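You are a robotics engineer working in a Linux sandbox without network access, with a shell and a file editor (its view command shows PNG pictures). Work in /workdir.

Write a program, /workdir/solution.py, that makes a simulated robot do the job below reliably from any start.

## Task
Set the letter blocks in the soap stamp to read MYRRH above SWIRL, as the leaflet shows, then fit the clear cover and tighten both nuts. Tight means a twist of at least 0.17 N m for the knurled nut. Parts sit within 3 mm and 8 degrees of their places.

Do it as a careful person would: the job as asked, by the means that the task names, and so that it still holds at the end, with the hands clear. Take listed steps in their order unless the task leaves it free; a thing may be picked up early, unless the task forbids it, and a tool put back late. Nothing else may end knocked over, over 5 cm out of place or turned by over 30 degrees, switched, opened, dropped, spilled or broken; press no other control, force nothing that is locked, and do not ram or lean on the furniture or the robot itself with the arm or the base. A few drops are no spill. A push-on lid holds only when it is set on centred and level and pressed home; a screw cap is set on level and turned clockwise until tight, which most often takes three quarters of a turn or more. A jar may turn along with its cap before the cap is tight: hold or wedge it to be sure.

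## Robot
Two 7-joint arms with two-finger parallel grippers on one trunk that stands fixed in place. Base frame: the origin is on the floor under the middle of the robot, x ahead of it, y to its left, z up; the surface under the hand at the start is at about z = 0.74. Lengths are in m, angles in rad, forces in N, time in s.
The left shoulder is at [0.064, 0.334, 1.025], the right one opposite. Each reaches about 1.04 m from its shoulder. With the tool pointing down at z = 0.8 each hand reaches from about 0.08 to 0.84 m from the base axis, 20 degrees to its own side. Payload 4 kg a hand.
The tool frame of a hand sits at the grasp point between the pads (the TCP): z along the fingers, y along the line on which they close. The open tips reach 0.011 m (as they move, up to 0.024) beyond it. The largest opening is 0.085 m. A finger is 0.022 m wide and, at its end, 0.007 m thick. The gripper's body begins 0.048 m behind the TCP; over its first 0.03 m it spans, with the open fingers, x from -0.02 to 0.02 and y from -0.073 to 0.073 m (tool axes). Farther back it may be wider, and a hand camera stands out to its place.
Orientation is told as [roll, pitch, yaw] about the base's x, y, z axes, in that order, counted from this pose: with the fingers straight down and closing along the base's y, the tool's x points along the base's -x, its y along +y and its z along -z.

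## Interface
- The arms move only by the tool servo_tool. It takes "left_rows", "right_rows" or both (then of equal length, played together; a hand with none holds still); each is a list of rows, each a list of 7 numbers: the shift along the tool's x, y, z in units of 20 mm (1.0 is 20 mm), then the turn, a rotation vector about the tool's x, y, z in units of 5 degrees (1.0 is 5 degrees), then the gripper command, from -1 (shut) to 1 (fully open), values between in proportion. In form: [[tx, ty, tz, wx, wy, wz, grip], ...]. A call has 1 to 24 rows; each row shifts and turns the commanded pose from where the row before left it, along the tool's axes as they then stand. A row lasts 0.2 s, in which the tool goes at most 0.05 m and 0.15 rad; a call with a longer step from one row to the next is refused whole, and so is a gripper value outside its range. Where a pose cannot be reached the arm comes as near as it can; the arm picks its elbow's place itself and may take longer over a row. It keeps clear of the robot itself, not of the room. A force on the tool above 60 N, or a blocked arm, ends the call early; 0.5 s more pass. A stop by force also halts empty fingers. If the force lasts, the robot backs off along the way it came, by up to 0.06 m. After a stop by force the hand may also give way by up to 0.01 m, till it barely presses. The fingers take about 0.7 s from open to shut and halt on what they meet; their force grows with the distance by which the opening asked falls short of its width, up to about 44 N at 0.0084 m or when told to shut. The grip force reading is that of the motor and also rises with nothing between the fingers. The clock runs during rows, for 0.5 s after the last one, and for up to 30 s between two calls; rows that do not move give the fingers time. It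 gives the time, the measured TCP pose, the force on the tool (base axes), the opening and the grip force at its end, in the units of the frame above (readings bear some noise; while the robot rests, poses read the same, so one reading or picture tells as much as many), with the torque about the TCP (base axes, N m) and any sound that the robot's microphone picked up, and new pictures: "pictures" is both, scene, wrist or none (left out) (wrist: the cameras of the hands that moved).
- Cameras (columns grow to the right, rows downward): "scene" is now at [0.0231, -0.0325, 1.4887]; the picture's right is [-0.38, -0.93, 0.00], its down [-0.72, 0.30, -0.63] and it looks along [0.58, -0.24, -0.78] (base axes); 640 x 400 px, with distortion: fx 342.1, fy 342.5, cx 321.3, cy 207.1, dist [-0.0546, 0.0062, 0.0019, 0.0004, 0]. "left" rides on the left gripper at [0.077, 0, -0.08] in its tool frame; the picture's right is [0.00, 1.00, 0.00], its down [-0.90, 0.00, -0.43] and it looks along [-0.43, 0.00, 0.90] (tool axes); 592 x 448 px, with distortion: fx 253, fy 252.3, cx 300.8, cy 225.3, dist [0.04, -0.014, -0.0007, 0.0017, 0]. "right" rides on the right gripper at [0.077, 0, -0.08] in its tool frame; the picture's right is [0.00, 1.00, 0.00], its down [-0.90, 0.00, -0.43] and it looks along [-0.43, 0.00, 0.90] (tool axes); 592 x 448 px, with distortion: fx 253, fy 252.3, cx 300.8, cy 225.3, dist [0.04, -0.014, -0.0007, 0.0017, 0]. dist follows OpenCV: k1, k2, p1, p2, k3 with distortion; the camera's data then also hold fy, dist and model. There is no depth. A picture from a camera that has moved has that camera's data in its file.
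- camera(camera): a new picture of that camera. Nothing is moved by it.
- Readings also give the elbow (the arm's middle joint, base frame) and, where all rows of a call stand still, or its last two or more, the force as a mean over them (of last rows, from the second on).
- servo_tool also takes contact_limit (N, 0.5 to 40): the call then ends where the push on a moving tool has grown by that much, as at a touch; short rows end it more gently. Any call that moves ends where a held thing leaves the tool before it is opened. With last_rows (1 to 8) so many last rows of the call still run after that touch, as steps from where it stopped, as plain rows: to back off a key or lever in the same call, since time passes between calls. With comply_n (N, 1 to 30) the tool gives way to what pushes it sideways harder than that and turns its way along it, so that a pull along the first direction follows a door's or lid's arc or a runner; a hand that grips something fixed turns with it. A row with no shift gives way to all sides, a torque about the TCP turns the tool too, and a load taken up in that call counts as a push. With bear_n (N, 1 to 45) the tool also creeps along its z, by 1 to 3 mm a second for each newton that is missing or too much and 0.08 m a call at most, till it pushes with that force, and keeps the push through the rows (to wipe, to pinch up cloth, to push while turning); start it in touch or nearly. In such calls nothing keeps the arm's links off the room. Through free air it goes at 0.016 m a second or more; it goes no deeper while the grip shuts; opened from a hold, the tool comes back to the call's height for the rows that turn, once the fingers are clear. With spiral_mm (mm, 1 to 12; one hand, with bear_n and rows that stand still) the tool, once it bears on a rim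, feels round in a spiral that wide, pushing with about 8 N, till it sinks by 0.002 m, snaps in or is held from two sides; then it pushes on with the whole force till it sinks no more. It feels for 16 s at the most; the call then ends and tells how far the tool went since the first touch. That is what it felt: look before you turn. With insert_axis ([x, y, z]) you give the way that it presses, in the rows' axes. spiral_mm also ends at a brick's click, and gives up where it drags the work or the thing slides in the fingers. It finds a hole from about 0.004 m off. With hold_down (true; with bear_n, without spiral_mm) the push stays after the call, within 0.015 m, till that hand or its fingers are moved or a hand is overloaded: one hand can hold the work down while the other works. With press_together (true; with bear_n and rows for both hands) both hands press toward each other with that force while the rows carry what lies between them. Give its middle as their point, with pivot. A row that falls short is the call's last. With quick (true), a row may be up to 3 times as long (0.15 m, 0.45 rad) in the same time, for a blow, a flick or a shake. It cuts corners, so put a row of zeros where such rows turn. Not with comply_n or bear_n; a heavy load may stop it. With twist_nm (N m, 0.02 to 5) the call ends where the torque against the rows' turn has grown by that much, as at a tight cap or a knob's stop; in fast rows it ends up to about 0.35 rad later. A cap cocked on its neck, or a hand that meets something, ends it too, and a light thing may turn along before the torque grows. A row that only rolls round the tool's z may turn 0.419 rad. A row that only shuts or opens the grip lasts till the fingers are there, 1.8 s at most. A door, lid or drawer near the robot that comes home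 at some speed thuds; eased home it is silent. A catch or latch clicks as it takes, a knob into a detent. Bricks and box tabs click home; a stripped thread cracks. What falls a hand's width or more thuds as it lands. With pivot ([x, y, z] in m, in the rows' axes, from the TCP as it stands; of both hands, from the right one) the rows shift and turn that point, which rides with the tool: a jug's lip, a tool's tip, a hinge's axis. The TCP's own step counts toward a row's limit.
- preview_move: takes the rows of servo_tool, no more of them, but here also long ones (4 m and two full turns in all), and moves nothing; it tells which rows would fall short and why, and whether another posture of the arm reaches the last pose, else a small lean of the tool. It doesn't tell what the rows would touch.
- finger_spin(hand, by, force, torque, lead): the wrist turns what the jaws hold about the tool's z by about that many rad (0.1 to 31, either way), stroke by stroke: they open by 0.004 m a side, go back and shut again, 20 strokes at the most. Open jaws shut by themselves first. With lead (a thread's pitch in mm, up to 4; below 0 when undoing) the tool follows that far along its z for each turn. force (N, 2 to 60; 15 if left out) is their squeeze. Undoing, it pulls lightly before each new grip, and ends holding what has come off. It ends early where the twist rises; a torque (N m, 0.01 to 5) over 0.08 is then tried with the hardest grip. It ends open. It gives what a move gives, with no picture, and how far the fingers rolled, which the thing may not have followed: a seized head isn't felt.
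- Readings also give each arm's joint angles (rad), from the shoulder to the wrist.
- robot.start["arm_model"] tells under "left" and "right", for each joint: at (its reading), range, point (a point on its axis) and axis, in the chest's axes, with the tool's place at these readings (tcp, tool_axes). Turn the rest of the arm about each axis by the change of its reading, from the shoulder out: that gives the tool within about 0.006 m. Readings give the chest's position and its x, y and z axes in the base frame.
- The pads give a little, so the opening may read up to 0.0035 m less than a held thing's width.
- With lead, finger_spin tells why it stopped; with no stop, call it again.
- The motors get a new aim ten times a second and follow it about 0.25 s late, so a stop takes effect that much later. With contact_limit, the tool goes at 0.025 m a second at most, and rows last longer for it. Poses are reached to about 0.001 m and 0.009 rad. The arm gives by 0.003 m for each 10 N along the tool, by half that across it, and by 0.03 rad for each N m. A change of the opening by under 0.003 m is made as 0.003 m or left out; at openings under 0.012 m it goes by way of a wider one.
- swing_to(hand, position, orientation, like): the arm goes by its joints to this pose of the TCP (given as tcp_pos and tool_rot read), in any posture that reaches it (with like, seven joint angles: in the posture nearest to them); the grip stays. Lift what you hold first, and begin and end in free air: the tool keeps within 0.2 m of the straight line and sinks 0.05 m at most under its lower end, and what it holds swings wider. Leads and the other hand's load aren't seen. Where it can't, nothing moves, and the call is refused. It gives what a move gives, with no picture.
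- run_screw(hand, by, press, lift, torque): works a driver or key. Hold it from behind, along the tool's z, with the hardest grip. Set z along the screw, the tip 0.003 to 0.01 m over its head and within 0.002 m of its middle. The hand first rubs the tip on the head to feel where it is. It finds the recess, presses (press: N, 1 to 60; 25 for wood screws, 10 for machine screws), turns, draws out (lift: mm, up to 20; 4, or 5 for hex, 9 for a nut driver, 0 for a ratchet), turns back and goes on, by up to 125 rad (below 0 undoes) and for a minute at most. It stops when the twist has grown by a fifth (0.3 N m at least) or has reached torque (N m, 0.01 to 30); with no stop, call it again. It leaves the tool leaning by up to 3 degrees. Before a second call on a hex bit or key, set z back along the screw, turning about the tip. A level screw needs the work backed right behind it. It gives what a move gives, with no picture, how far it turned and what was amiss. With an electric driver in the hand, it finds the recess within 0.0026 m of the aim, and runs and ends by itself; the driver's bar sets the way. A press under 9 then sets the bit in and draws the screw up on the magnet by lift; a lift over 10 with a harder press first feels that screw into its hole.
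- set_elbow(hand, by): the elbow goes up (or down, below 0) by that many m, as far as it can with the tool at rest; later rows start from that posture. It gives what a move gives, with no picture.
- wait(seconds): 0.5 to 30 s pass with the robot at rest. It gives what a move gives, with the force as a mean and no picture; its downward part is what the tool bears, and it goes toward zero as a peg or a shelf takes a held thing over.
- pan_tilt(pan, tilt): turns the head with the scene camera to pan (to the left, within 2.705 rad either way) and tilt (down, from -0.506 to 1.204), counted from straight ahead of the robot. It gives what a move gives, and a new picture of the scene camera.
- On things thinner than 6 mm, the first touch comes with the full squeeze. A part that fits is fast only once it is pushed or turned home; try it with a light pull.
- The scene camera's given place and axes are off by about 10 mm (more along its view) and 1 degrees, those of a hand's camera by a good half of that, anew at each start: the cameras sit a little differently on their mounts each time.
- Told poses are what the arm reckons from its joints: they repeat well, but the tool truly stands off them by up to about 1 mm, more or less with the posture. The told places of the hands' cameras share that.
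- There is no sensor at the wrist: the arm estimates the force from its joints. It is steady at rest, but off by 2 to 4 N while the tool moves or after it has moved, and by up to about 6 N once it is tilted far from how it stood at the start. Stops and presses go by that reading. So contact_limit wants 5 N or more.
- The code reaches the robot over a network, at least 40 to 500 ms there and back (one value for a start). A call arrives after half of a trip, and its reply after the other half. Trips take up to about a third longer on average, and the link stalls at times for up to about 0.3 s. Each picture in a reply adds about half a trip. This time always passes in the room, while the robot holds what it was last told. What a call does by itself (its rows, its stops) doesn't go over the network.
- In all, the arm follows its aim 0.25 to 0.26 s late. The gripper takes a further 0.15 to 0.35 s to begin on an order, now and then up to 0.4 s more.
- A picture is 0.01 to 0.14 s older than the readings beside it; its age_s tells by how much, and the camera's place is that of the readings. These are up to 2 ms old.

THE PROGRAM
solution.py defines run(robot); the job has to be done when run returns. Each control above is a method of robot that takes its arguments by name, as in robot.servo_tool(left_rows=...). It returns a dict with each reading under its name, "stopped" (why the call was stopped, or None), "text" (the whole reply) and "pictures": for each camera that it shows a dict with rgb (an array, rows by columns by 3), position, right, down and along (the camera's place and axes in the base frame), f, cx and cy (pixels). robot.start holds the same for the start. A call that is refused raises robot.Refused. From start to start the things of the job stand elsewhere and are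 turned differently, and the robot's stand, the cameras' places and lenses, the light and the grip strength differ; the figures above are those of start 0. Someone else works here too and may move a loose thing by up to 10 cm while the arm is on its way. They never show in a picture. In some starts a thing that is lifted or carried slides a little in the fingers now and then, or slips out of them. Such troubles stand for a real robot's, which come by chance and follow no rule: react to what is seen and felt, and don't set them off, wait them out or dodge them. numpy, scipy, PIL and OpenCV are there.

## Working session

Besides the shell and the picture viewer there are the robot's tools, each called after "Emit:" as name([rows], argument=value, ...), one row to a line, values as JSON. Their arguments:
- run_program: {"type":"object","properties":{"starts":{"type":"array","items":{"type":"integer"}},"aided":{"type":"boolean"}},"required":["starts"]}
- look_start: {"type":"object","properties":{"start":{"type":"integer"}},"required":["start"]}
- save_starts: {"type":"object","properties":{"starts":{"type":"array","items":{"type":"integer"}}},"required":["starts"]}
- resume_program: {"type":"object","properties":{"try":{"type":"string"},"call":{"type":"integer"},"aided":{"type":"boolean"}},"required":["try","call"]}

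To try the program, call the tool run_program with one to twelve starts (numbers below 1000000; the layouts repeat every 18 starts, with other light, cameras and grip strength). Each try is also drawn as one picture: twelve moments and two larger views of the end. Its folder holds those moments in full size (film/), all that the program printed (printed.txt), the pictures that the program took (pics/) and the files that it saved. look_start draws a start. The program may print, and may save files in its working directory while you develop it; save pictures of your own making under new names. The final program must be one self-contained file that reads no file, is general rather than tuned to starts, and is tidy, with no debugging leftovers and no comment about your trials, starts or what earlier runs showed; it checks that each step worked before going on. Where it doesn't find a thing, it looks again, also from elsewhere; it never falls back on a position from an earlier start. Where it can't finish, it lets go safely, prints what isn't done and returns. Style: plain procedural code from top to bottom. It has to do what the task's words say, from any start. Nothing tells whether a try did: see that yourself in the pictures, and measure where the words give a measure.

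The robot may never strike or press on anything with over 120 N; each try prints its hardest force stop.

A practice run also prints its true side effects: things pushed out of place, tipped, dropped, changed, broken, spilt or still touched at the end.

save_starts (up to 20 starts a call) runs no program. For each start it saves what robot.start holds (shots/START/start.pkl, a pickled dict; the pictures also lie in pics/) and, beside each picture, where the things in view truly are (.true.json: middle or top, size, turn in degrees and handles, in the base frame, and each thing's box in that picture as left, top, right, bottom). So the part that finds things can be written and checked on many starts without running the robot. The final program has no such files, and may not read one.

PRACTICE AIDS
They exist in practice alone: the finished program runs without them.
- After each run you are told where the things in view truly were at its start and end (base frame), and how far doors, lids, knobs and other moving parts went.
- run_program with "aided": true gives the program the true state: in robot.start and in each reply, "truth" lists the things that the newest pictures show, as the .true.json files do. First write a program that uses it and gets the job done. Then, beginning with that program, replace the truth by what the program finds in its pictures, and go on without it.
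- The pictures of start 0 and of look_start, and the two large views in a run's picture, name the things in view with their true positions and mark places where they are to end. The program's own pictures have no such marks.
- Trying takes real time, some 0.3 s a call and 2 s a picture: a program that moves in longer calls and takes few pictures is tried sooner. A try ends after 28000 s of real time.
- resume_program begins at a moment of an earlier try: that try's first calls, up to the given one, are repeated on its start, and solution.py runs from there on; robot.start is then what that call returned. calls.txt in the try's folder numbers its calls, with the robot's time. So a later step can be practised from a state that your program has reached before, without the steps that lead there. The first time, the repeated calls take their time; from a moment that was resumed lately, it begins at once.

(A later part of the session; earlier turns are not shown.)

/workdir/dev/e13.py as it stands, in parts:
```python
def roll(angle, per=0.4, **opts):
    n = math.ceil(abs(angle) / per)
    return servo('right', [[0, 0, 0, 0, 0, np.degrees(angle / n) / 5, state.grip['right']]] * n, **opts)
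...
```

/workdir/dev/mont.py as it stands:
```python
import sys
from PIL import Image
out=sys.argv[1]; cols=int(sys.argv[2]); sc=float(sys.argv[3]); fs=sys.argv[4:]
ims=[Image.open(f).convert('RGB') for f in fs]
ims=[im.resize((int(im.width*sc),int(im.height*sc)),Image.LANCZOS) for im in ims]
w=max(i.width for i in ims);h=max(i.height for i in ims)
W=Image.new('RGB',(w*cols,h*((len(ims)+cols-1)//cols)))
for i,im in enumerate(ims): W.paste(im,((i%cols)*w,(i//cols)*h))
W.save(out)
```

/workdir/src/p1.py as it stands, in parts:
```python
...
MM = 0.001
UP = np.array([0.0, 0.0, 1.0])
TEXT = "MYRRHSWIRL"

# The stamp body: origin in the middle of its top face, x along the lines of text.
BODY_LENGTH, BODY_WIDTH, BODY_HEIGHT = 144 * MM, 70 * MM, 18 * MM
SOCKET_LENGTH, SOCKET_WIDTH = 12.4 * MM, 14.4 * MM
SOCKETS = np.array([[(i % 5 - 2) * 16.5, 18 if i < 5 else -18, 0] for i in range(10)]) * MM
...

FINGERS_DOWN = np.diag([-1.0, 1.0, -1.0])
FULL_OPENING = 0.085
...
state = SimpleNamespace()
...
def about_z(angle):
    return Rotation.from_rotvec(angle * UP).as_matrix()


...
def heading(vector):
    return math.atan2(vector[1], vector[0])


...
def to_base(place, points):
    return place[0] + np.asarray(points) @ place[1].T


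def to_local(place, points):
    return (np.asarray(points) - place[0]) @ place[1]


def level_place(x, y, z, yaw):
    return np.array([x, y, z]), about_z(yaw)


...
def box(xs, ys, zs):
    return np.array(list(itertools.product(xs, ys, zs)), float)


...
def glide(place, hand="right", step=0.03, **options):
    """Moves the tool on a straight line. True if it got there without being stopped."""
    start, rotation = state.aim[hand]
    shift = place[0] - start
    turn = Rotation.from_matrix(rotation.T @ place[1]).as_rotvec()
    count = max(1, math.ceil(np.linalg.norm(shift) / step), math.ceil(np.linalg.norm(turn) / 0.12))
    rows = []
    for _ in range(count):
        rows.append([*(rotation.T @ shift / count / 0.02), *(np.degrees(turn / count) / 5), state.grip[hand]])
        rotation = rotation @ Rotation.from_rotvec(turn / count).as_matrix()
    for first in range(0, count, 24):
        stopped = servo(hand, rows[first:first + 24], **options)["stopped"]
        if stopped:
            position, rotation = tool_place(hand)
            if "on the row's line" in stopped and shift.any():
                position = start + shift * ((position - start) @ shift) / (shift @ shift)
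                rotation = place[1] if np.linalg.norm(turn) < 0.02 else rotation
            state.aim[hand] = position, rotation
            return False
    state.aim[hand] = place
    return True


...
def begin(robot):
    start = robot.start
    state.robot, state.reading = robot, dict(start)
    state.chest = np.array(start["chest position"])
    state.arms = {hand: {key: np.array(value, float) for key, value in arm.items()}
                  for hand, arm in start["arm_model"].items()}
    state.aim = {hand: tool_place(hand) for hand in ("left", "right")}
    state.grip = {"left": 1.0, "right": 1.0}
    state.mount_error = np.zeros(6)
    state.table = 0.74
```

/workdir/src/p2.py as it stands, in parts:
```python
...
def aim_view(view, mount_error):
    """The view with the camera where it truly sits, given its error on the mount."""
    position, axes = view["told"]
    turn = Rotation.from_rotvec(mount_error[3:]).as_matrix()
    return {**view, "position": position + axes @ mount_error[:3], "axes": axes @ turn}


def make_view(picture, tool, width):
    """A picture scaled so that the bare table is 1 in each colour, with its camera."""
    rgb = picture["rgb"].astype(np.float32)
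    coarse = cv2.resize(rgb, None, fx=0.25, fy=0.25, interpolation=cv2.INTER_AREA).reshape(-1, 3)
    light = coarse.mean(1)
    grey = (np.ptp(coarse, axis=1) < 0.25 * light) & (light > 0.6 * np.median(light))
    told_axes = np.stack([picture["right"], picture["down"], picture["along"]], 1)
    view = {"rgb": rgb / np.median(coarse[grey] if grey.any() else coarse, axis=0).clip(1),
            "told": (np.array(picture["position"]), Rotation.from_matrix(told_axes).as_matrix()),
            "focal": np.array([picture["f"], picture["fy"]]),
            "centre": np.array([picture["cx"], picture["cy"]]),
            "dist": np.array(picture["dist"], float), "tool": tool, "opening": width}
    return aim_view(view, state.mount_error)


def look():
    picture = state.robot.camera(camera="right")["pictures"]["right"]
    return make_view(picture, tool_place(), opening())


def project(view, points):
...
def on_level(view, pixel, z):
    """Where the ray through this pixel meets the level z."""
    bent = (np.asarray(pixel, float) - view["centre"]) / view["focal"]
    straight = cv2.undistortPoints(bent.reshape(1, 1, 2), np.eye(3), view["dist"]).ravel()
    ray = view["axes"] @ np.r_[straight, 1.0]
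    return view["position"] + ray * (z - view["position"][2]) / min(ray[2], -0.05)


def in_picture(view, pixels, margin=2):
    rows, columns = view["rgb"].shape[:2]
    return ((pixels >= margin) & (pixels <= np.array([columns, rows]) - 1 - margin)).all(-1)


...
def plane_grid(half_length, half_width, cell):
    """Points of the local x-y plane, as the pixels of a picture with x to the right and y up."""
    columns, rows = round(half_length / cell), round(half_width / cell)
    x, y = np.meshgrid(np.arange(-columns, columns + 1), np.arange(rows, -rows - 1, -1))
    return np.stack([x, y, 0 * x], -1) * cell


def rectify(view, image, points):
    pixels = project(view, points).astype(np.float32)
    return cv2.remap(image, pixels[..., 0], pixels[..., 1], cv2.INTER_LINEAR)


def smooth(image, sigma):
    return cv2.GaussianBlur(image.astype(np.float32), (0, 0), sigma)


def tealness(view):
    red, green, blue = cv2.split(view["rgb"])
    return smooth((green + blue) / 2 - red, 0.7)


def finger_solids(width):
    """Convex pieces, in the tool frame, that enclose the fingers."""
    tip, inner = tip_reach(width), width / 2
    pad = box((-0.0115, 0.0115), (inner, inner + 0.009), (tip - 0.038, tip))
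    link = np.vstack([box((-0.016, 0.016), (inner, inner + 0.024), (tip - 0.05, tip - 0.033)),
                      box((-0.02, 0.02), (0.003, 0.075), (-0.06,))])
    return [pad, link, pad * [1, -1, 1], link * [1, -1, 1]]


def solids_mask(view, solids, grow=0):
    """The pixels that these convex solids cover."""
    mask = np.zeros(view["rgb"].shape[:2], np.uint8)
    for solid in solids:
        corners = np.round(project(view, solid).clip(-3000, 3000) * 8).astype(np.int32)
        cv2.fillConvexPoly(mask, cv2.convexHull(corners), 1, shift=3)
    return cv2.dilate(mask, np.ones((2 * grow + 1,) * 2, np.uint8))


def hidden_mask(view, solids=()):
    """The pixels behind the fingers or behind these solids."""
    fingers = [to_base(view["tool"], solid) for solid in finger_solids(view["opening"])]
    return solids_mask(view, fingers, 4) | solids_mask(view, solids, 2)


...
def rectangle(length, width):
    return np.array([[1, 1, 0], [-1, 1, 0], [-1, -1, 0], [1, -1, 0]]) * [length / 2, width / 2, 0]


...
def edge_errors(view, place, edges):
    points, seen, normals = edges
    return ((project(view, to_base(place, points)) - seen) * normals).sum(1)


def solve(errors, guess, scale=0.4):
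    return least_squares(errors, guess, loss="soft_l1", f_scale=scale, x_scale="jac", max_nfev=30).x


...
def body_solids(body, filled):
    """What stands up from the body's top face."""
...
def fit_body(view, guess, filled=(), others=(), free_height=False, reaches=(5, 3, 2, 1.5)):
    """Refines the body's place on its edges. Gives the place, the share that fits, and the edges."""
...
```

View /workdir/dev/m.png

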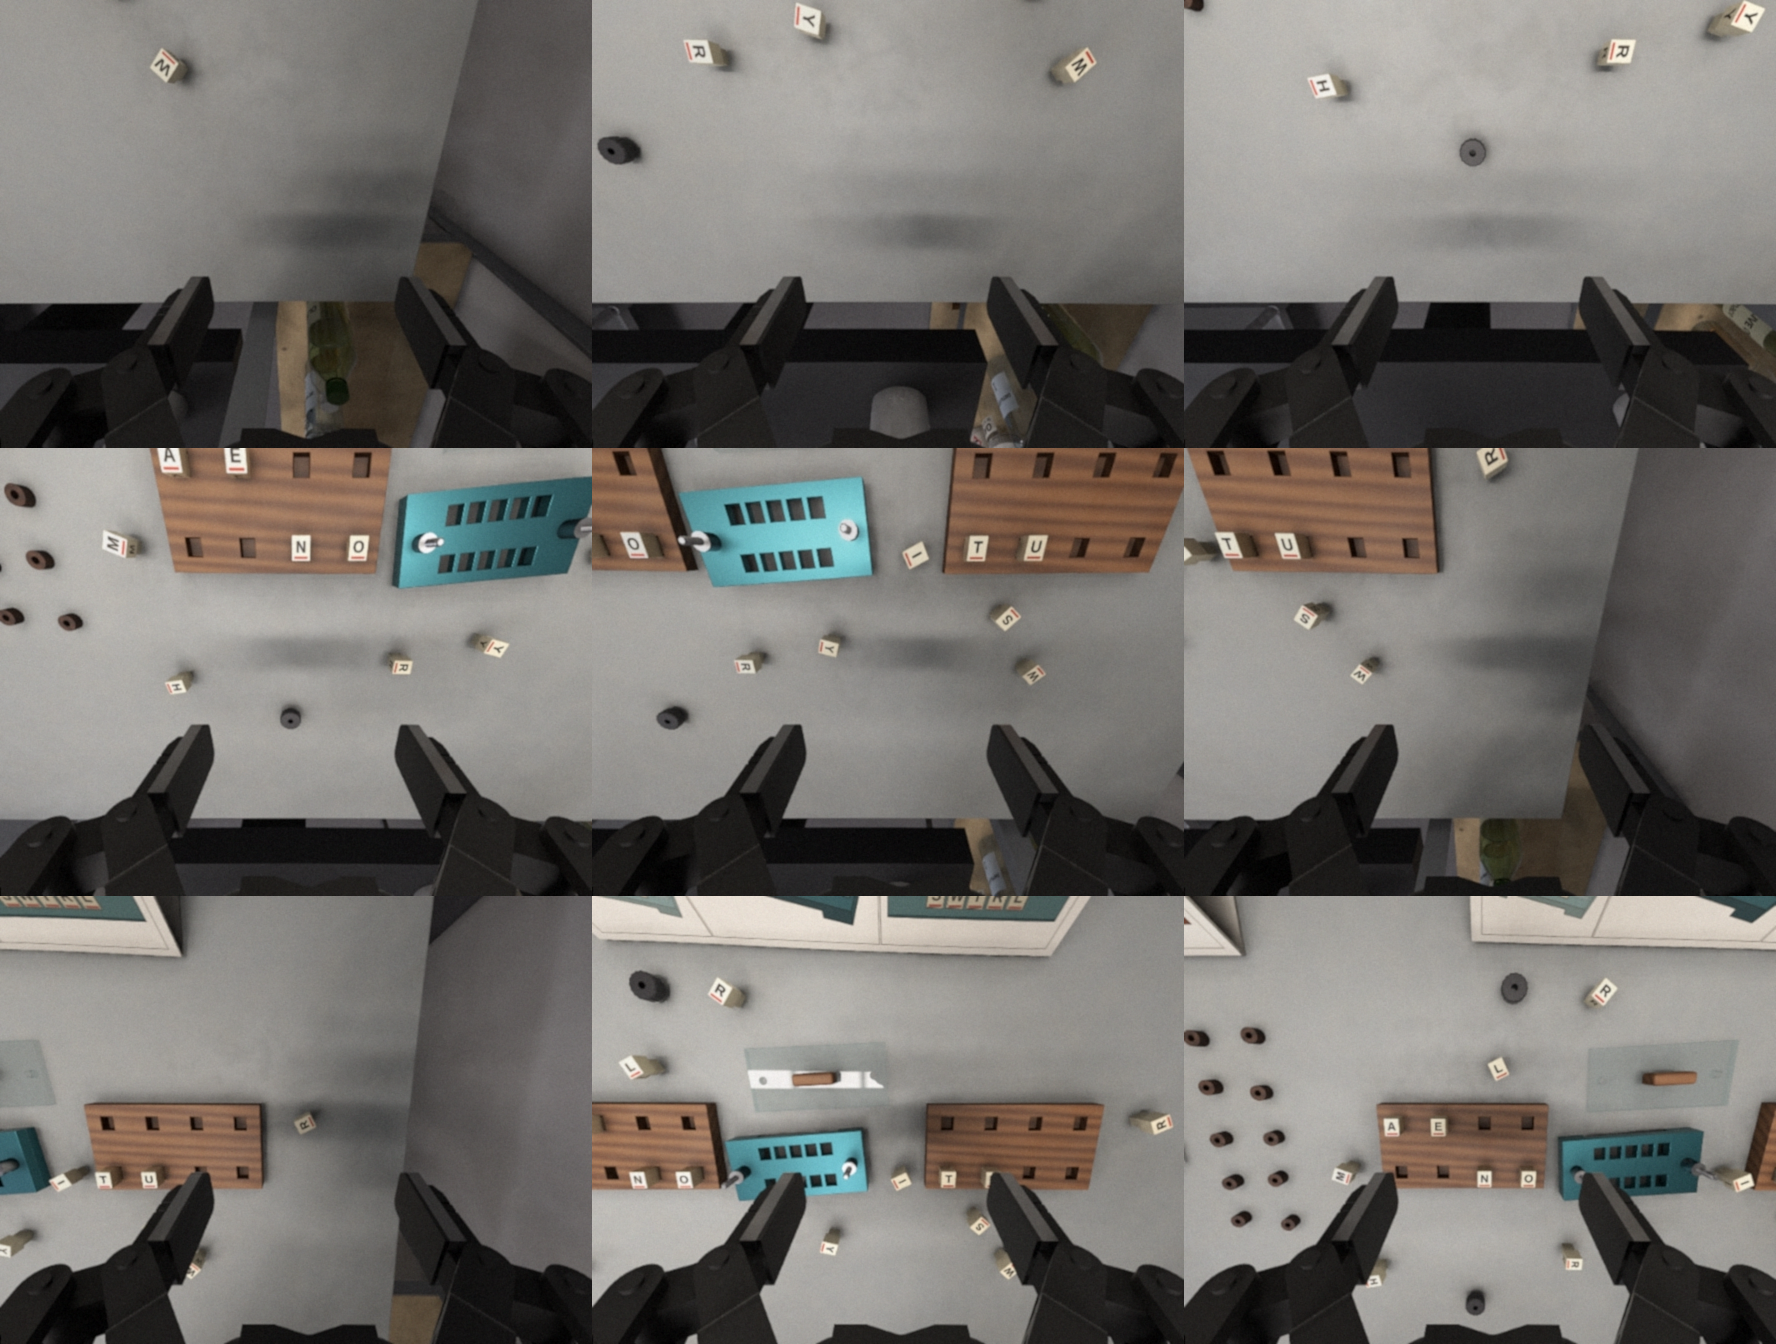

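```bash
cd /workdir && python - <<'EOF'
import re
s = open('src/p2.py').read()
a = s.index('def make_view'); b = s.index('def look')
s = s[:a] + '''def make_view(picture, tool, width):
    """A picture with its camera, scaled so that the bare table is 1 in each colour."""
    told_axes = np.stack([picture["right"], picture["down"], picture["along"]], 1)
    view = aim_view({"rgb": picture["rgb"].astype(np.float32), "tool": tool, "opening": width,
                     "told": (np.array(picture["position"]), Rotation.from_matrix(told_axes).as_matrix()),
                     "focal": np.array([picture["f"], picture["fy"]]),
                     "centre": np.array([picture["cx"], picture["cy"]]),
                     "dist": np.array(picture["dist"], float)}, state.mount_error)
    pixels = project(view, plane_grid(0.24, 0.42, 0.004) + [0.55, -0.3, TABLE]).reshape(-1, 2)
    pixels = pixels[in_picture(view, pixels)].astype(int)
    colours = view["rgb"][pixels[:, 1], pixels[:, 0]] if len(pixels) > 200 else view["rgb"].reshape(-1, 3)
    light = colours.mean(1)
    grey = (np.ptp(colours, axis=1) < 0.25 * light) & (light > 0.5 * np.percentile(light, 80))
    view["rgb"] /= np.median(colours[grey] if grey.any() else colours, axis=0).clip(1)
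    return view


''' + s[b:]
a = s.index('def tealness'); b = s.index('def finger_solids')
s = s[:a] + '''def tealness(view):
    red, green, blue = cv2.split(view["rgb"])
    return smooth((green + blue) / 2 - red, 0.7)


def materials(view):
    """For each material, how much each pixel looks like it, from 0 to 1."""
    if "materials" not in view:
        red, green, blue = cv2.split(smooth(view["rgb"], 0.8))
        light = (red + green + blue) / 3
        warm, ruddy = (red - blue) / (light + 0.1), (red - green) / (light + 0.1)
        view["materials"] = {
            "teal": ramp(-warm, 0.15, 0.35) * ramp(light, 0.1, 0.2),
            "wood": ramp(ruddy, 0.12, 0.3) * ramp(warm, 0.2, 0.4),
            "cream": ramp(warm - 1.2 * ruddy, 0.03, 0.09) * ramp(warm, 0.07, 0.15) * ramp(light, 0.2, 0.3),
            "dark": ramp(-light / cv2.dilate(smooth(light, 4), np.ones((41, 41), np.uint8)).clip(0.3, 1.1),
                         -0.8, -0.55) * ramp(-np.abs(warm), -0.22, -0.12),
            "table": ramp(-np.abs(warm), -0.1, -0.06) * ramp(light, 0.45, 0.6)}
    return view["materials"]


def ramp(values, low, high):
    return ((values - low) / (high - low)).clip(0, 1)


''' + s[b:]
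open('src/p2.py', 'w').write(s)
s = open('src/p1.py').read()
s = s.replace('TEXT = "MYRRHSWIRL"\n', 'TEXT = "MYRRHSWIRL"\nTABLE = 0.74\n').replace('    state.table = 0.74\n', '')
open('src/p1.py', 'w').write(s)
EOF
cat > src/p3.py <<'EOF'
# ---------------------------------------------------------------- matching shapes

def peak_offset(before, peak, after):
    """Where a parabola through three evenly spaced values peaks, from the middle one."""
    bend = before - 2 * peak + after
    return float(np.clip((before - after) / (2 * bend), -0.5, 0.5)) if bend < 0 else 0.0


def best_match(view, image, pattern, guess, reach, turns, cell):
    """Shifts and turns a pattern on its level. Gives the best correlation and the place for it.

    pattern(place) draws the thing as seen from above in its own axes, with pixels of size cell.
    """
    results = []
    for turn in turns:
        place = guess[0], about_z(turn) @ guess[1]
        drawing = pattern(place)
        steps = round(reach / cell)
        grid = plane_grid((drawing.shape[1] // 2 + steps) * cell, (drawing.shape[0] // 2 + steps) * cell, cell)
        scores = cv2.matchTemplate(rectify(view, image, to_base(place, grid)), drawing, cv2.TM_CCOEFF_NORMED)
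        row, column = np.unravel_index(scores.argmax(), scores.shape)
        padded = np.pad(scores, 1, mode="reflect")
        x = column - steps + peak_offset(*padded[row + 1, column:column + 3])
        y = steps - row - peak_offset(*padded[row:row + 3, column + 1])
        results.append((float(scores.max()), to_base(place, [x * cell, y * cell, 0])))
    scores = [score for score, _ in results]
    best = int(np.argmax(scores))
    between = peak_offset(*scores[best - 1:best + 2]) if 0 < best < len(turns) - 1 else 0.0
    turn = np.interp(best + between, range(len(turns)), turns)
    return scores[best], (results[best][1], about_z(turn) @ guess[1])


def silhouette(view, place, parts, half_length, half_width, cell):
    """Convex parts, each with its shade, drawn where the camera sees them on the level of place."""
    canvas = np.zeros(plane_grid(half_length, half_width, cell).shape[:2], np.uint8)
    middle = np.array(canvas.shape[::-1]) // 2
    eye = to_local(place, view["position"])
    for solid, shade in parts:
        rays = to_local(place, solid) - eye
        flat = eye[:2] - rays[:, :2] * eye[2] / np.minimum(rays[:, 2:], -0.01)
        corners = np.round((flat * [1, -1] / cell + middle) * 16).astype(np.int32)
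        cv2.fillConvexPoly(canvas, cv2.convexHull(corners), 255 * shade, cv2.LINE_AA, 4)
    return smooth(canvas / 255, 1.0)


def patches(view, material, level, least_area, most_area):
    """The middles, on this level, of the patches of a material that have such an area."""
    cell = 1.5 * MM
    below = np.r_[on_level(view, view["centre"] - [0, 60], level)[:2], level]
    half = min(0.32, 1.3 * (view["position"][2] - level))
    grid = plane_grid(half, half, cell) + below
    image = materials(view)[material] * (1 - hidden_mask(view))
    mask = (rectify(view, image, grid) > 0.5).astype(np.uint8)
    mask = cv2.morphologyEx(cv2.morphologyEx(mask, cv2.MORPH_CLOSE, np.ones((3, 3), np.uint8)),
                            cv2.MORPH_OPEN, np.ones((3, 3), np.uint8))
    _, _, stats, middles = cv2.connectedComponentsWithStats(mask)
    found = [grid[round(y), round(x)] for (x, y), area in zip(middles[1:], stats[1:, 4] * cell ** 2)
             if least_area < area < most_area]
    return [point for point in found if not behind_leaflet(view, point)]


def fully_seen(view, solids):
    """Whether these solids lie within the picture, and not behind the fingers."""
    inside = in_picture(view, project(view, np.vstack(solids))).all()
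    return inside and not (solids_mask(view, solids) & hidden_mask(view)).any()


# ---------------------------------------------------------------- the leaflet

def find_leaflet(views):
    """The x of the leaflet's foot and the y of its right end: a long step from table to paper."""
    cell = 2 * MM
    grid = plane_grid(0.17, 0.5, cell) + [0.85, -0.3, TABLE]
    steps = np.zeros(grid.shape[:2], bool)
    for view in views:
        light = view["rgb"].mean(2) * (1 - hidden_mask(view))
        top = rectify(view, light, grid)
        table = rectify(view, materials(view)["table"], grid) * (top > 0)
        ahead, behind = np.roll(top, -2, 1), np.roll(top, 6, 1)
        steps |= (ahead > 1.15 * behind) & (ahead > 1.05) & (ahead > 1.15 * np.roll(top, 2, 1)) & (np.roll(table, 6, 1) > 0.5)
    lines = cv2.morphologyEx(cv2.dilate(steps[:, 8:-8].astype(np.uint8), np.ones((1, 3), np.uint8)),
                             cv2.MORPH_OPEN, np.ones((25, 1), np.uint8))
    lengths = lines.sum(0) * cell
    if lengths.max() < 0.15:
        return None
    column = int(np.argmax(lengths > 0.7 * lengths.max()))
    rows = np.flatnonzero(lines[:, max(0, column - 2):column + 6].any(1))
    return grid[0, column + 8, 0], grid[rows[-1], 0, 1]


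def leaflet_clearance(points):
    """How far each point stays from the leaning leaflets; below 0 it lies behind them."""
    if state.leaflet is None:
        return np.ones(len(points))
    foot, right_end = state.leaflet
    ahead = (foot - points[:, 0]) * math.cos(LEAFLET_LEAN) + (points[:, 2] - TABLE) * math.sin(LEAFLET_LEAN)
    return np.maximum(ahead, right_end - points[:, 1])


def behind_leaflet(view, point):
    """Whether the ray to this point meets a leaflet, so that what it shows is only printed."""
    ray = (point - view["position"]) * (view["position"][2] - TABLE) / (view["position"][2] - point[2])
    return (leaflet_clearance(view["position"] + np.linspace(0, 1, 30)[:, None] * ray) < 0).any()


# ---------------------------------------------------------------- finding the body, and the camera by it

def body_parts(body, filled):
    slab = box((-BODY_LENGTH / 2, BODY_LENGTH / 2), (-BODY_WIDTH / 2, BODY_WIDTH / 2), (0, -0.012))
    sockets = [rectangle(SOCKET_LENGTH, SOCKET_WIDTH) + socket for socket in SOCKETS]
    return ([(to_base(body, slab), 1)] + [(to_base(body, socket), 0) for socket in sockets]
            + [(solid, 0) for solid in body_solids(body, filled)])


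def match_body(view, guess, filled, reach, turns, others=()):
    """Looks for the body around a guess. Gives its place, the share of its edges that fit, and these."""
    teal = materials(view)["teal"]
    for cell, reach, turns in ((2 * MM, reach, turns), (1 * MM, 4 * MM, np.radians(np.arange(-6, 7, 2)))):
        _, guess = best_match(view, teal, lambda place: silhouette(
            view, place, body_parts(place, filled), 0.088, 0.052, cell), guess, reach, turns, cell)
    return fit_body(view, guess, filled, others, free_height=not state.calibrated)


def find_body(views, filled):
    """The body's place in the view that shows it best, or None."""
    best, most = None, 90
    for view in views:
        for point in patches(view, "teal", TABLE + BODY_HEIGHT, 0.003, 0.02):
            body, share, edges = match_body(view, (point, np.eye(3)), filled, 0.02, np.radians(np.arange(0, 180, 8)))
            if share > 0.4 and share * len(edges[0]) > most:
                best, most = body, share * len(edges[0])
    return best


def calibrate(views, body):
    """The camera's error on its mount and the body's place that best explain these views of it."""
    fits = [match_body(view, body, (), 0.02, np.radians(np.arange(-9, 10, 3))) for view in views]
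    seen = [(view, edges) for view, (_, share, edges) in zip(views, fits) if share > 0.5]
    if len(seen) < 3:
        return None

    def errors(values):
        place = level_place(*values[6:])
        parts = [edge_errors(aim_view(view, values[:6]), place, edges) for view, edges in seen]
        return np.concatenate(parts + [values[:3] / 0.006, values[3:6] / 0.01,
                                       [(values[8] - TABLE - BODY_HEIGHT) / 0.0003]])

    values = solve(errors, np.r_[state.mount_error, body[0], heading(body[1][:, 0])], scale=1.0)
    return values[:6], level_place(*values[6:]), float(np.median(np.abs(errors(values))))


EOF
sed -i 's/^FINGERS_DOWN = /LEAFLET_LEAN = math.radians(30)\n\nFINGERS_DOWN = /; s/^    state.mount_error = np.zeros(6)/    state.mount_error, state.calibrated = np.zeros(6), False\n    state.leaflet = None/' src/p1.py
cat > dev/data.py <<'EOF'
import sys, json, glob, pickle, time, types
sys.path.insert(0, '/workdir/dev'); from lv import *
import os
src = ''.join(open(f).read() for f in sorted(glob.glob('/workdir/src/p*.py')))
S = types.ModuleType('S'); open('/tmp/S_src.py', 'w').write(src); exec(compile(src, '/tmp/S_src.py', 'exec'), S.__dict__)
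class Rb: pass
def init(k=0):
    r = Rb(); r.start = pickle.load(open(f'/workdir/shots/{k % 18}/start.pkl', 'rb')); S.begin(r)
def load(run):
    init(int(run.split('start')[1]))
    L = json.load(open(f'/workdir/runs/{run}/log.json'))
    files = sorted(glob.glob(f'/workdir/runs/{run}/pics/*_right.png'))[1:]
    views = []
    for f, e in zip(files, L['log']):
        v = S.make_view(pic(f), (np.array(e['tool'][0]), np.array(e['tool'][1])), e['w']); v['tag'] = e['tag']; v['file'] = f; views.append(v)
    return views, L['things']
RUNS = sorted(os.path.basename(p) for p in glob.glob('/workdir/runs/*') if os.path.exists(p + '/log.json'))
def calibrated(run):
    views, T = load(run)
    me, z, leaf = pickle.load(open(f'/workdir/runs/{run}/cal.pkl', 'rb'))
    S.state.mount_error, S.state.calibrated, S.state.leaflet = me, True, leaf
    return [S.aim_view(v, me) for v in views], T
EOF
cat > dev/t1.py <<'EOF'
from data import *
for run in RUNS:
    views, T = load(run); t0 = time.time()
    sv = [v for v in views if v['tag'] == 'survey']
    S.state.leaflet = S.find_leaflet(sv); l0 = S.state.leaflet
    body = S.find_body(sv, ())
    tb = [t for t in T if t['name'] == 'stamp body'][0]
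    me, b, res = S.calibrate([v for v in views if v['tag'] == 'cal'], body)
    sv = [S.aim_view(v, me) for v in sv]; leaf = S.find_leaflet(sv)
    print(run, np.round(l0, 3), np.round(leaf, 3), body[0].round(3), b[0].round(4), round(np.degrees(S.heading(b[1][:, 0])), 1), tb['centre'], tb['yaw'], (me * 1e3).round(1), round(res, 2), round(time.time() - t0, 1))
    pickle.dump((me, b[0][2], leaf), open(f'/workdir/runs/{run}/cal.pkl', 'wb'))
EOF
cd dev && python t1.py
```

```text
019_start10 [ 0.878 -0.482] [ 0.88  -0.482] [ 0.667 -0.226  0.756] [ 0.6677 -0.2249  0.7574] 94.3 [0.668, -0.225, 0.768] -85.0 [ 0.2 -0.4 -2.9 -2.  -7.4  2.5] 0.22 1.1
019_start13 [ 0.772 -0.51 ] [ 0.766 -0.502] [ 0.446 -0.224  0.768] [ 0.4351 -0.2212  0.758 ] 48.8 [0.435, -0.223, 0.768] -132.0 [-3.4  4.  13.5 -4.7  1.  -3.3] 0.17 0.9
019_start2 [ 0.77  -0.592] [ 0.768 -0.59 ] [ 0.411 -0.414  0.764] [ 0.4073 -0.4174  0.758 ] 100.8 [0.408, -0.416, 0.768] 101.0 [3.3 0.7 7.8 1.5 2.7 6.7] 0.17 1.0
019_start4 [ 0.752 -0.638] [ 0.744 -0.552] [ 0.534 -0.411  0.756] [ 0.5378 -0.4093  0.7589] 89.8 [0.538, -0.408, 0.768] -90.0 [-1.  -3.7 -5.6 -6.9 -2.8  3.3] 0.15 1.2
019_start5 [ 0.814 -0.57 ] [ 0.812 -0.574] [ 0.618 -0.433  0.754] [ 0.6159 -0.4332  0.7579] 158.8 [0.617, -0.432, 0.768] -21.0 [-1.6  4.4 -2.7  5.5  6.9  0.1] 0.11 0.8
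```

```bash
cd /workdir && python dev/mont.py dev/m.png 3 0.75 $(ls runs/019_start13/pics/*_right.png | sed -n 8,10p) $(ls runs/019_start4/pics/*_right.png | sed -n 8,10p)
```

```text
(no output)
```

View /workdir/dev/m.png

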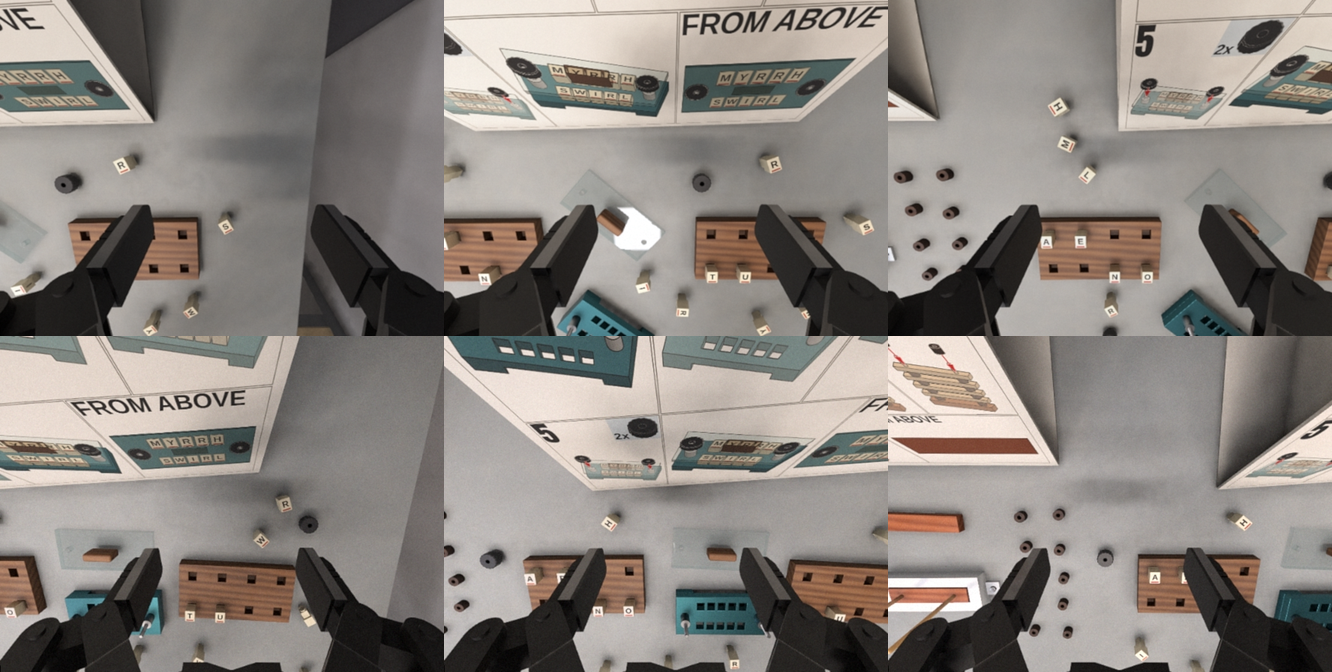

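```bash
cd /workdir && python - <<'EOF'
s = open('src/p3.py').read()
a = s.index('# ---------------------------------------------------------------- the leaflet'); b = s.index('def behind_leaflet')
s = s[:a] + '''# ---------------------------------------------------------------- the leaflets

def paper_steps(views):
    """Points of the table's level where every view shows a step outward to something brighter."""
    grid = plane_grid(0.17, 0.55, 2 * MM) + [0.83, -0.25, TABLE]
    shown, denied = np.zeros(grid.shape[:2], bool), np.zeros(grid.shape[:2], bool)
    for view in views:
        light = rectify(view, view["rgb"].mean(2), grid)
        clear = rectify(view, 1 - hidden_mask(view), grid)
        clear = cv2.erode(clear, np.ones((3, 15), np.uint8), borderValue=0) > 0
        before = np.maximum(np.roll(light, 2, 1), np.roll(light, 6, 1))
        step = clear & (np.roll(light, -1, 1) > np.maximum(1.12 * before, 0.95))
        shown |= step
        denied |= clear & (cv2.dilate(step.astype(np.uint8), np.ones((5, 11), np.uint8)) == 0)
    steps = shown & ~denied
    rows = np.flatnonzero(steps.any(1))
    return grid[rows, steps.argmax(1)[rows]]


def find_leaflets(views):
    """Each leaflet as the place of the middle of its foot, with x outward, and its half length."""
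    points, leaflets = paper_steps(views), []
    while len(points) > 30:
        lines = []
        for angle in np.radians(np.arange(-15, 15.1, 0.5)):
            depths = points @ about_z(angle)[:, 0]
            near = np.abs(depths[:, None] - depths) < 3 * MM
            lines.append((near.sum(1).max(), angle, near[near.sum(1).argmax()]))
        _, angle, on_line = max(lines, key=lambda line: line[0])
        local = points @ about_z(angle)
        along = np.sort(local[on_line, 1])
        run = max(np.split(along, np.flatnonzero(np.diff(along) > 0.05) + 1), key=len)
        if len(run) < 25:
            break
        middle = about_z(angle) @ [np.median(local[on_line, 0]), (run[0] + run[-1]) / 2, TABLE]
        leaflets.append(((middle, about_z(angle)), (run[-1] - run[0]) / 2))
        points = points[(local[:, 1] < run[0] - 0.05) | (local[:, 1] > run[-1] + 0.05)]
    return leaflets


def leaflet_clearance(points):
    """How far each point stays from the leaning leaflets; below 0 it lies behind one."""
    clearance = np.ones(len(points))
    for foot, half_length in state.leaflets:
        x, y, z = to_local(foot, points).T
        ahead = z * math.sin(LEAFLET_LEAN) - x * math.cos(LEAFLET_LEAN)
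        clearance = np.minimum(clearance, np.maximum(ahead, np.abs(y) - half_length))
    return clearance


''' + s[b:]
open('src/p3.py', 'w').write(s)
EOF
sed -i 's/state.leaflet = None/state.leaflets = []/' src/p1.py
sed -i 's/S.state.leaflet = me, True, leaf/S.state.leaflets = me, True, leaf/' dev/data.py
cat > dev/t1.py <<'EOF'
from data import *
def F(L): return [(S.to_base(f, [[0, h, 0], [0, -h, 0]])[:, :2].round(3).tolist()) for f, h in L]
for run in RUNS:
    views, T = load(run); t0 = time.time()
    sv = [v for v in views if v['tag'] == 'survey']
    S.state.leaflets = S.find_leaflets(sv); l0 = S.state.leaflets
    body = S.find_body(sv, ())
    me, b, res = S.calibrate([v for v in views if v['tag'] == 'cal'], body)
    sv = [S.aim_view(v, me) for v in sv]; leaf = S.find_leaflets(sv)
    print(run, F(l0), '\n   ', F(leaf), round(time.time() - t0, 1))
    pickle.dump((me, b[0][2], leaf), open(f'/workdir/runs/{run}/cal.pkl', 'wb'))
EOF
cd dev && python t1.py
```

```text
019_start10 [[[0.89, -0.1], [0.874, -0.476]], [[0.747, 0.026], [0.742, -0.042]]] 
    [[[0.891, -0.102], [0.875, -0.474]], [[0.747, 0.028], [0.743, -0.044]]] 1.1
019_start13 [[[0.768, -0.06], [0.783, -0.49]]] 
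    [[[0.759, -0.056], [0.774, -0.492]]] 0.9
019_start2 [[[0.771, -0.144], [0.763, -0.564]], [[0.775, 0.232], [0.773, 0.024]]] 
    [[[0.77, -0.146], [0.763, -0.57]], [[0.775, 0.218], [0.773, 0.012]]] 0.9
019_start4 [[[0.737, -0.218], [0.759, -0.638]], [[0.772, 0.236], [0.768, 0.018]]] 
    [[[0.736, -0.218], [0.766, -0.638]], [[0.777, 0.242], [0.771, 0.022]]] 1.3
019_start5 [[[0.813, -0.136], [0.817, -0.56]], [[0.831, 0.216], [0.825, 0.024]]] 
    [[[0.814, -0.138], [0.814, -0.56]], [[0.828, 0.202], [0.824, 0.024]]] 0.9
```

```bash
cd /workdir && python - <<'EOF'
s = open('src/p3.py').read()
s = s.replace('''        step = clear & (np.roll(light, -1, 1) > np.maximum(1.12 * before, 0.95))
''', '''        beyond = np.roll(cv2.dilate(light, np.ones((1, 15), np.uint8)), -20, 1)
        table = np.roll(rectify(view, materials(view)["table"], grid), 6, 1) > 0.5
        step = clear & table & (np.minimum(np.roll(light, -1, 1), beyond) > 1.1 * before)
''').replace('while len(points) > 30', 'while len(points) > 18').replace('if len(run) < 25', 'if len(run) < 18').replace("plane_grid(0.17, 0.55, 2 * MM) + [0.83, -0.25, TABLE]", "plane_grid(0.2, 0.55, 2 * MM) + [0.86, -0.25, TABLE]")
open('src/p3.py', 'w').write(s)
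EOF
cd dev && python t1.py && cat > t2.py <<'EOF'
from data import *
outs = []
for run in ('019_start10', '019_start13'):
    views, T = calibrated(run)
    sv = [v for v in views if v['tag'] == 'survey']
    grid = S.plane_grid(0.2, 0.55, 0.002) + [0.86, -0.25, 0.74]
    P = S.paper_steps(sv)
    for v in sv[6:]:
        im = (S.rectify(v, v['rgb'], grid) * 150).clip(0, 255).astype(np.uint8)
        for p in P: im[round((0.3 - p[1]) / 0.002), round((p[0] - 0.66) / 0.002)] = (255, 0, 0)
        outs.append(im)
Image.fromarray(np.hstack(outs)).save('m.png')
EOF
python t2.py
```

```text
019_start10 [[[0.75, -0.372], [0.749, -0.538]], [[0.735, -0.588], [0.732, -0.706]], [[0.794, -0.23], [0.803, -0.322]], [[0.752, 0.036], [0.748, -0.09]]] 
    [[[0.753, 0.038], [0.752, -0.102]], [[0.739, -0.588], [0.727, -0.694]], [[0.882, -0.322], [0.875, -0.466]]] 1.2
019_start13 [[[0.767, -0.016], [0.779, -0.386]]] 
    [[[0.758, -0.016], [0.771, -0.376]]] 1.0
019_start2 [[[0.771, -0.156], [0.768, -0.56]], [[0.777, 0.226], [0.772, 0.038]], [[0.757, -0.628], [0.754, -0.666]]] 
    [[[0.77, -0.158], [0.763, -0.566]], [[0.777, 0.212], [0.772, 0.024]], [[0.756, -0.626], [0.753, -0.668]]] 1.2
019_start4 [[[0.772, 0.23], [0.768, 0.022]], [[0.737, -0.248], [0.747, -0.406]], [[0.757, -0.506], [0.753, -0.704]]] 
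    [[[0.742, -0.248], [0.761, -0.626]], [[0.777, 0.22], [0.772, 0.024]]] 1.7
019_start5 [[[0.813, -0.144], [0.817, -0.544]], [[0.672, 0.256], [0.677, 0.148]], [[0.748, -0.632], [0.742, -0.686]], [[0.828, 0.106], [0.823, 0.018]]] 
    [[[0.811, -0.146], [0.818, -0.548]], [[0.828, 0.182], [0.823, 0.02]], [[0.741, -0.638], [0.747, -0.71]]] 1.2
```

View /workdir/dev/m.png

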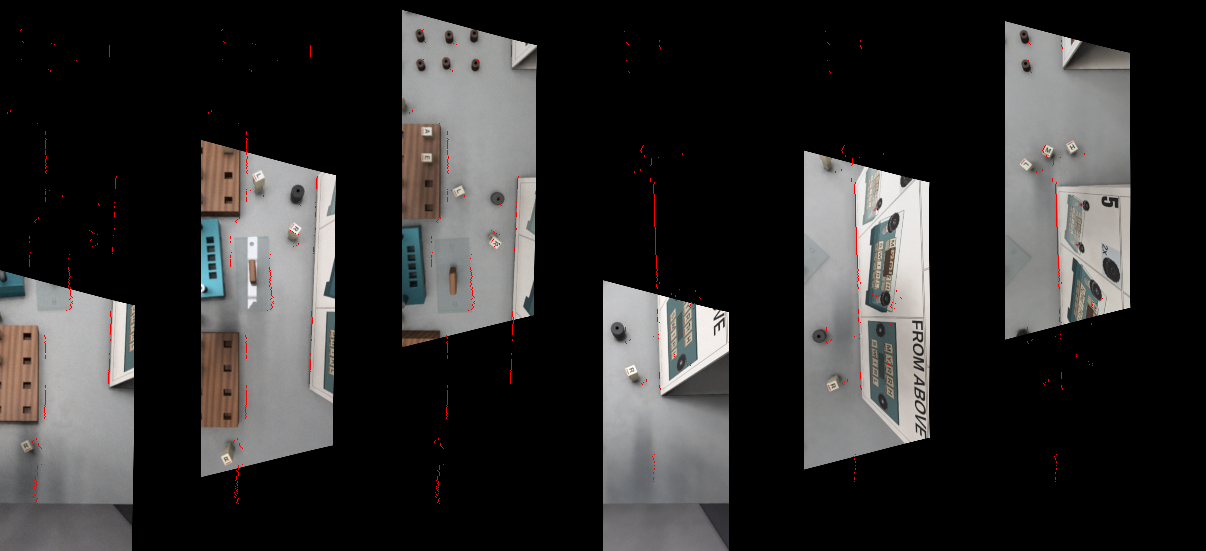

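```bash
cd /workdir && python - <<'EOF'
s = open('src/p3.py').read()
a = s.index('def paper_steps'); b = s.index('def leaflet_clearance')
s = s[:a] + '''def paper_rim(view):
    """Points of the table's level along the lower rim of the paper that hangs into the picture."""
    paper = cv2.morphologyEx((materials(view)["paper"] > 0.5).astype(np.uint8), cv2.MORPH_CLOSE,
                             np.ones((7, 7), np.uint8))
    _, labels, stats, _ = cv2.connectedComponentsWithStats(paper)
    paper = np.isin(labels, 1 + np.flatnonzero((stats[1:, 1] < 3) & (stats[1:, 4] > 400)))
    rim = [on_level(view, (column, np.flatnonzero(paper[:, column])[-1] + 1), TABLE)
           for column in range(0, paper.shape[1], 2) if paper[:, column].any()]
    return [point for point in rim if abs(point[1] - view["position"][1]) < 0.27]


def find_leaflets(views):
    """Each leaflet as the place of the middle of its foot, with x outward, and its half length."""
    points, leaflets = np.array([point for view in views for point in paper_rim(view)]), []
    while len(points) > 12:
        lines = []
        for angle in np.radians(np.arange(-12, 12.1, 0.5)):
            depths = points @ about_z(angle)[:, 0]
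            near = np.abs(depths[:, None] - depths) < 3 * MM
            lines.append((near.sum(1).max(), angle, near[near.sum(1).argmax()]))
        _, angle, on_line = max(lines, key=lambda line: line[0])
        local = points @ about_z(angle)
        along = np.sort(local[on_line, 1])
        run = max(np.split(along, np.flatnonzero(np.diff(along) > 0.05) + 1), key=len)
        if len(run) < 12 or run[-1] - run[0] < 0.03:
            break
        middle = about_z(angle) @ [np.median(local[on_line, 0]), (run[0] + run[-1]) / 2, TABLE]
        leaflets.append(((middle, about_z(angle)), (run[-1] - run[0]) / 2))
        points = points[(local[:, 1] < run[0] - 0.09) | (local[:, 1] > run[-1] + 0.09)]
    return leaflets


''' + s[b:]
open('src/p3.py', 'w').write(s)
s = open('src/p2.py').read()
s = s.replace('''            "table": ramp(''', '''            "paper": ramp(light, 1.0, 1.2) * ramp(warm, 0.01, 0.04) * ramp(-warm, -0.2, -0.14),
            "table": ramp(''')
open('src/p2.py', 'w').write(s)
EOF
cd dev && sed -i 's/find_leaflets(sv)/find_leaflets(sv[6:])/g' t1.py && python t1.py && cat > t2.py <<'EOF'
from data import *
rows = []
for run in ('019_start10', '019_start4', '019_start5'):
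    views, T = calibrated(run)
    v = views[7]; m = S.materials(v)
    im = (v['rgb'] * 150).clip(0, 255).astype(np.uint8)
    a = np.dstack([m['wood'], m['cream'], m['teal']]); b = np.dstack([m['paper'], m['dark'], m['table']])
    rows.append(np.hstack([im, (a * 255).astype(np.uint8), (b * 255).astype(np.uint8)])[:330])
Image.fromarray(np.vstack(rows)).save('m.png')
EOF
python t2.py
```

```text
019_start10 [[[0.888, -0.059], [0.877, -0.48]], [[0.879, 0.2], [0.873, 0.164]]] 
    [[[0.89, -0.058], [0.879, -0.48]], [[0.882, 0.199], [0.876, 0.169]]] 0.9
019_start13 [[[0.768, -0.06], [0.784, -0.513]]] 
    [[[0.763, -0.064], [0.774, -0.496]]] 0.9
019_start2 [[[0.774, -0.131], [0.766, -0.576]], [[0.777, 0.197], [0.774, 0.02]]] 
    [[[0.771, -0.142], [0.764, -0.579]], [[0.777, 0.194], [0.772, 0.013]]] 0.8
019_start4 [[[0.737, -0.215], [0.763, -0.637]], [[0.774, 0.198], [0.769, 0.01]]] 
    [[[0.739, -0.211], [0.765, -0.636]], [[0.778, 0.2], [0.773, 0.013]]] 1.1
019_start5 [[[0.815, -0.134], [0.819, -0.56]], [[0.835, 0.199], [0.826, 0.012]]] 
    [[[0.811, -0.132], [0.819, -0.569]], [[0.832, 0.199], [0.825, 0.012]]] 0.9
```

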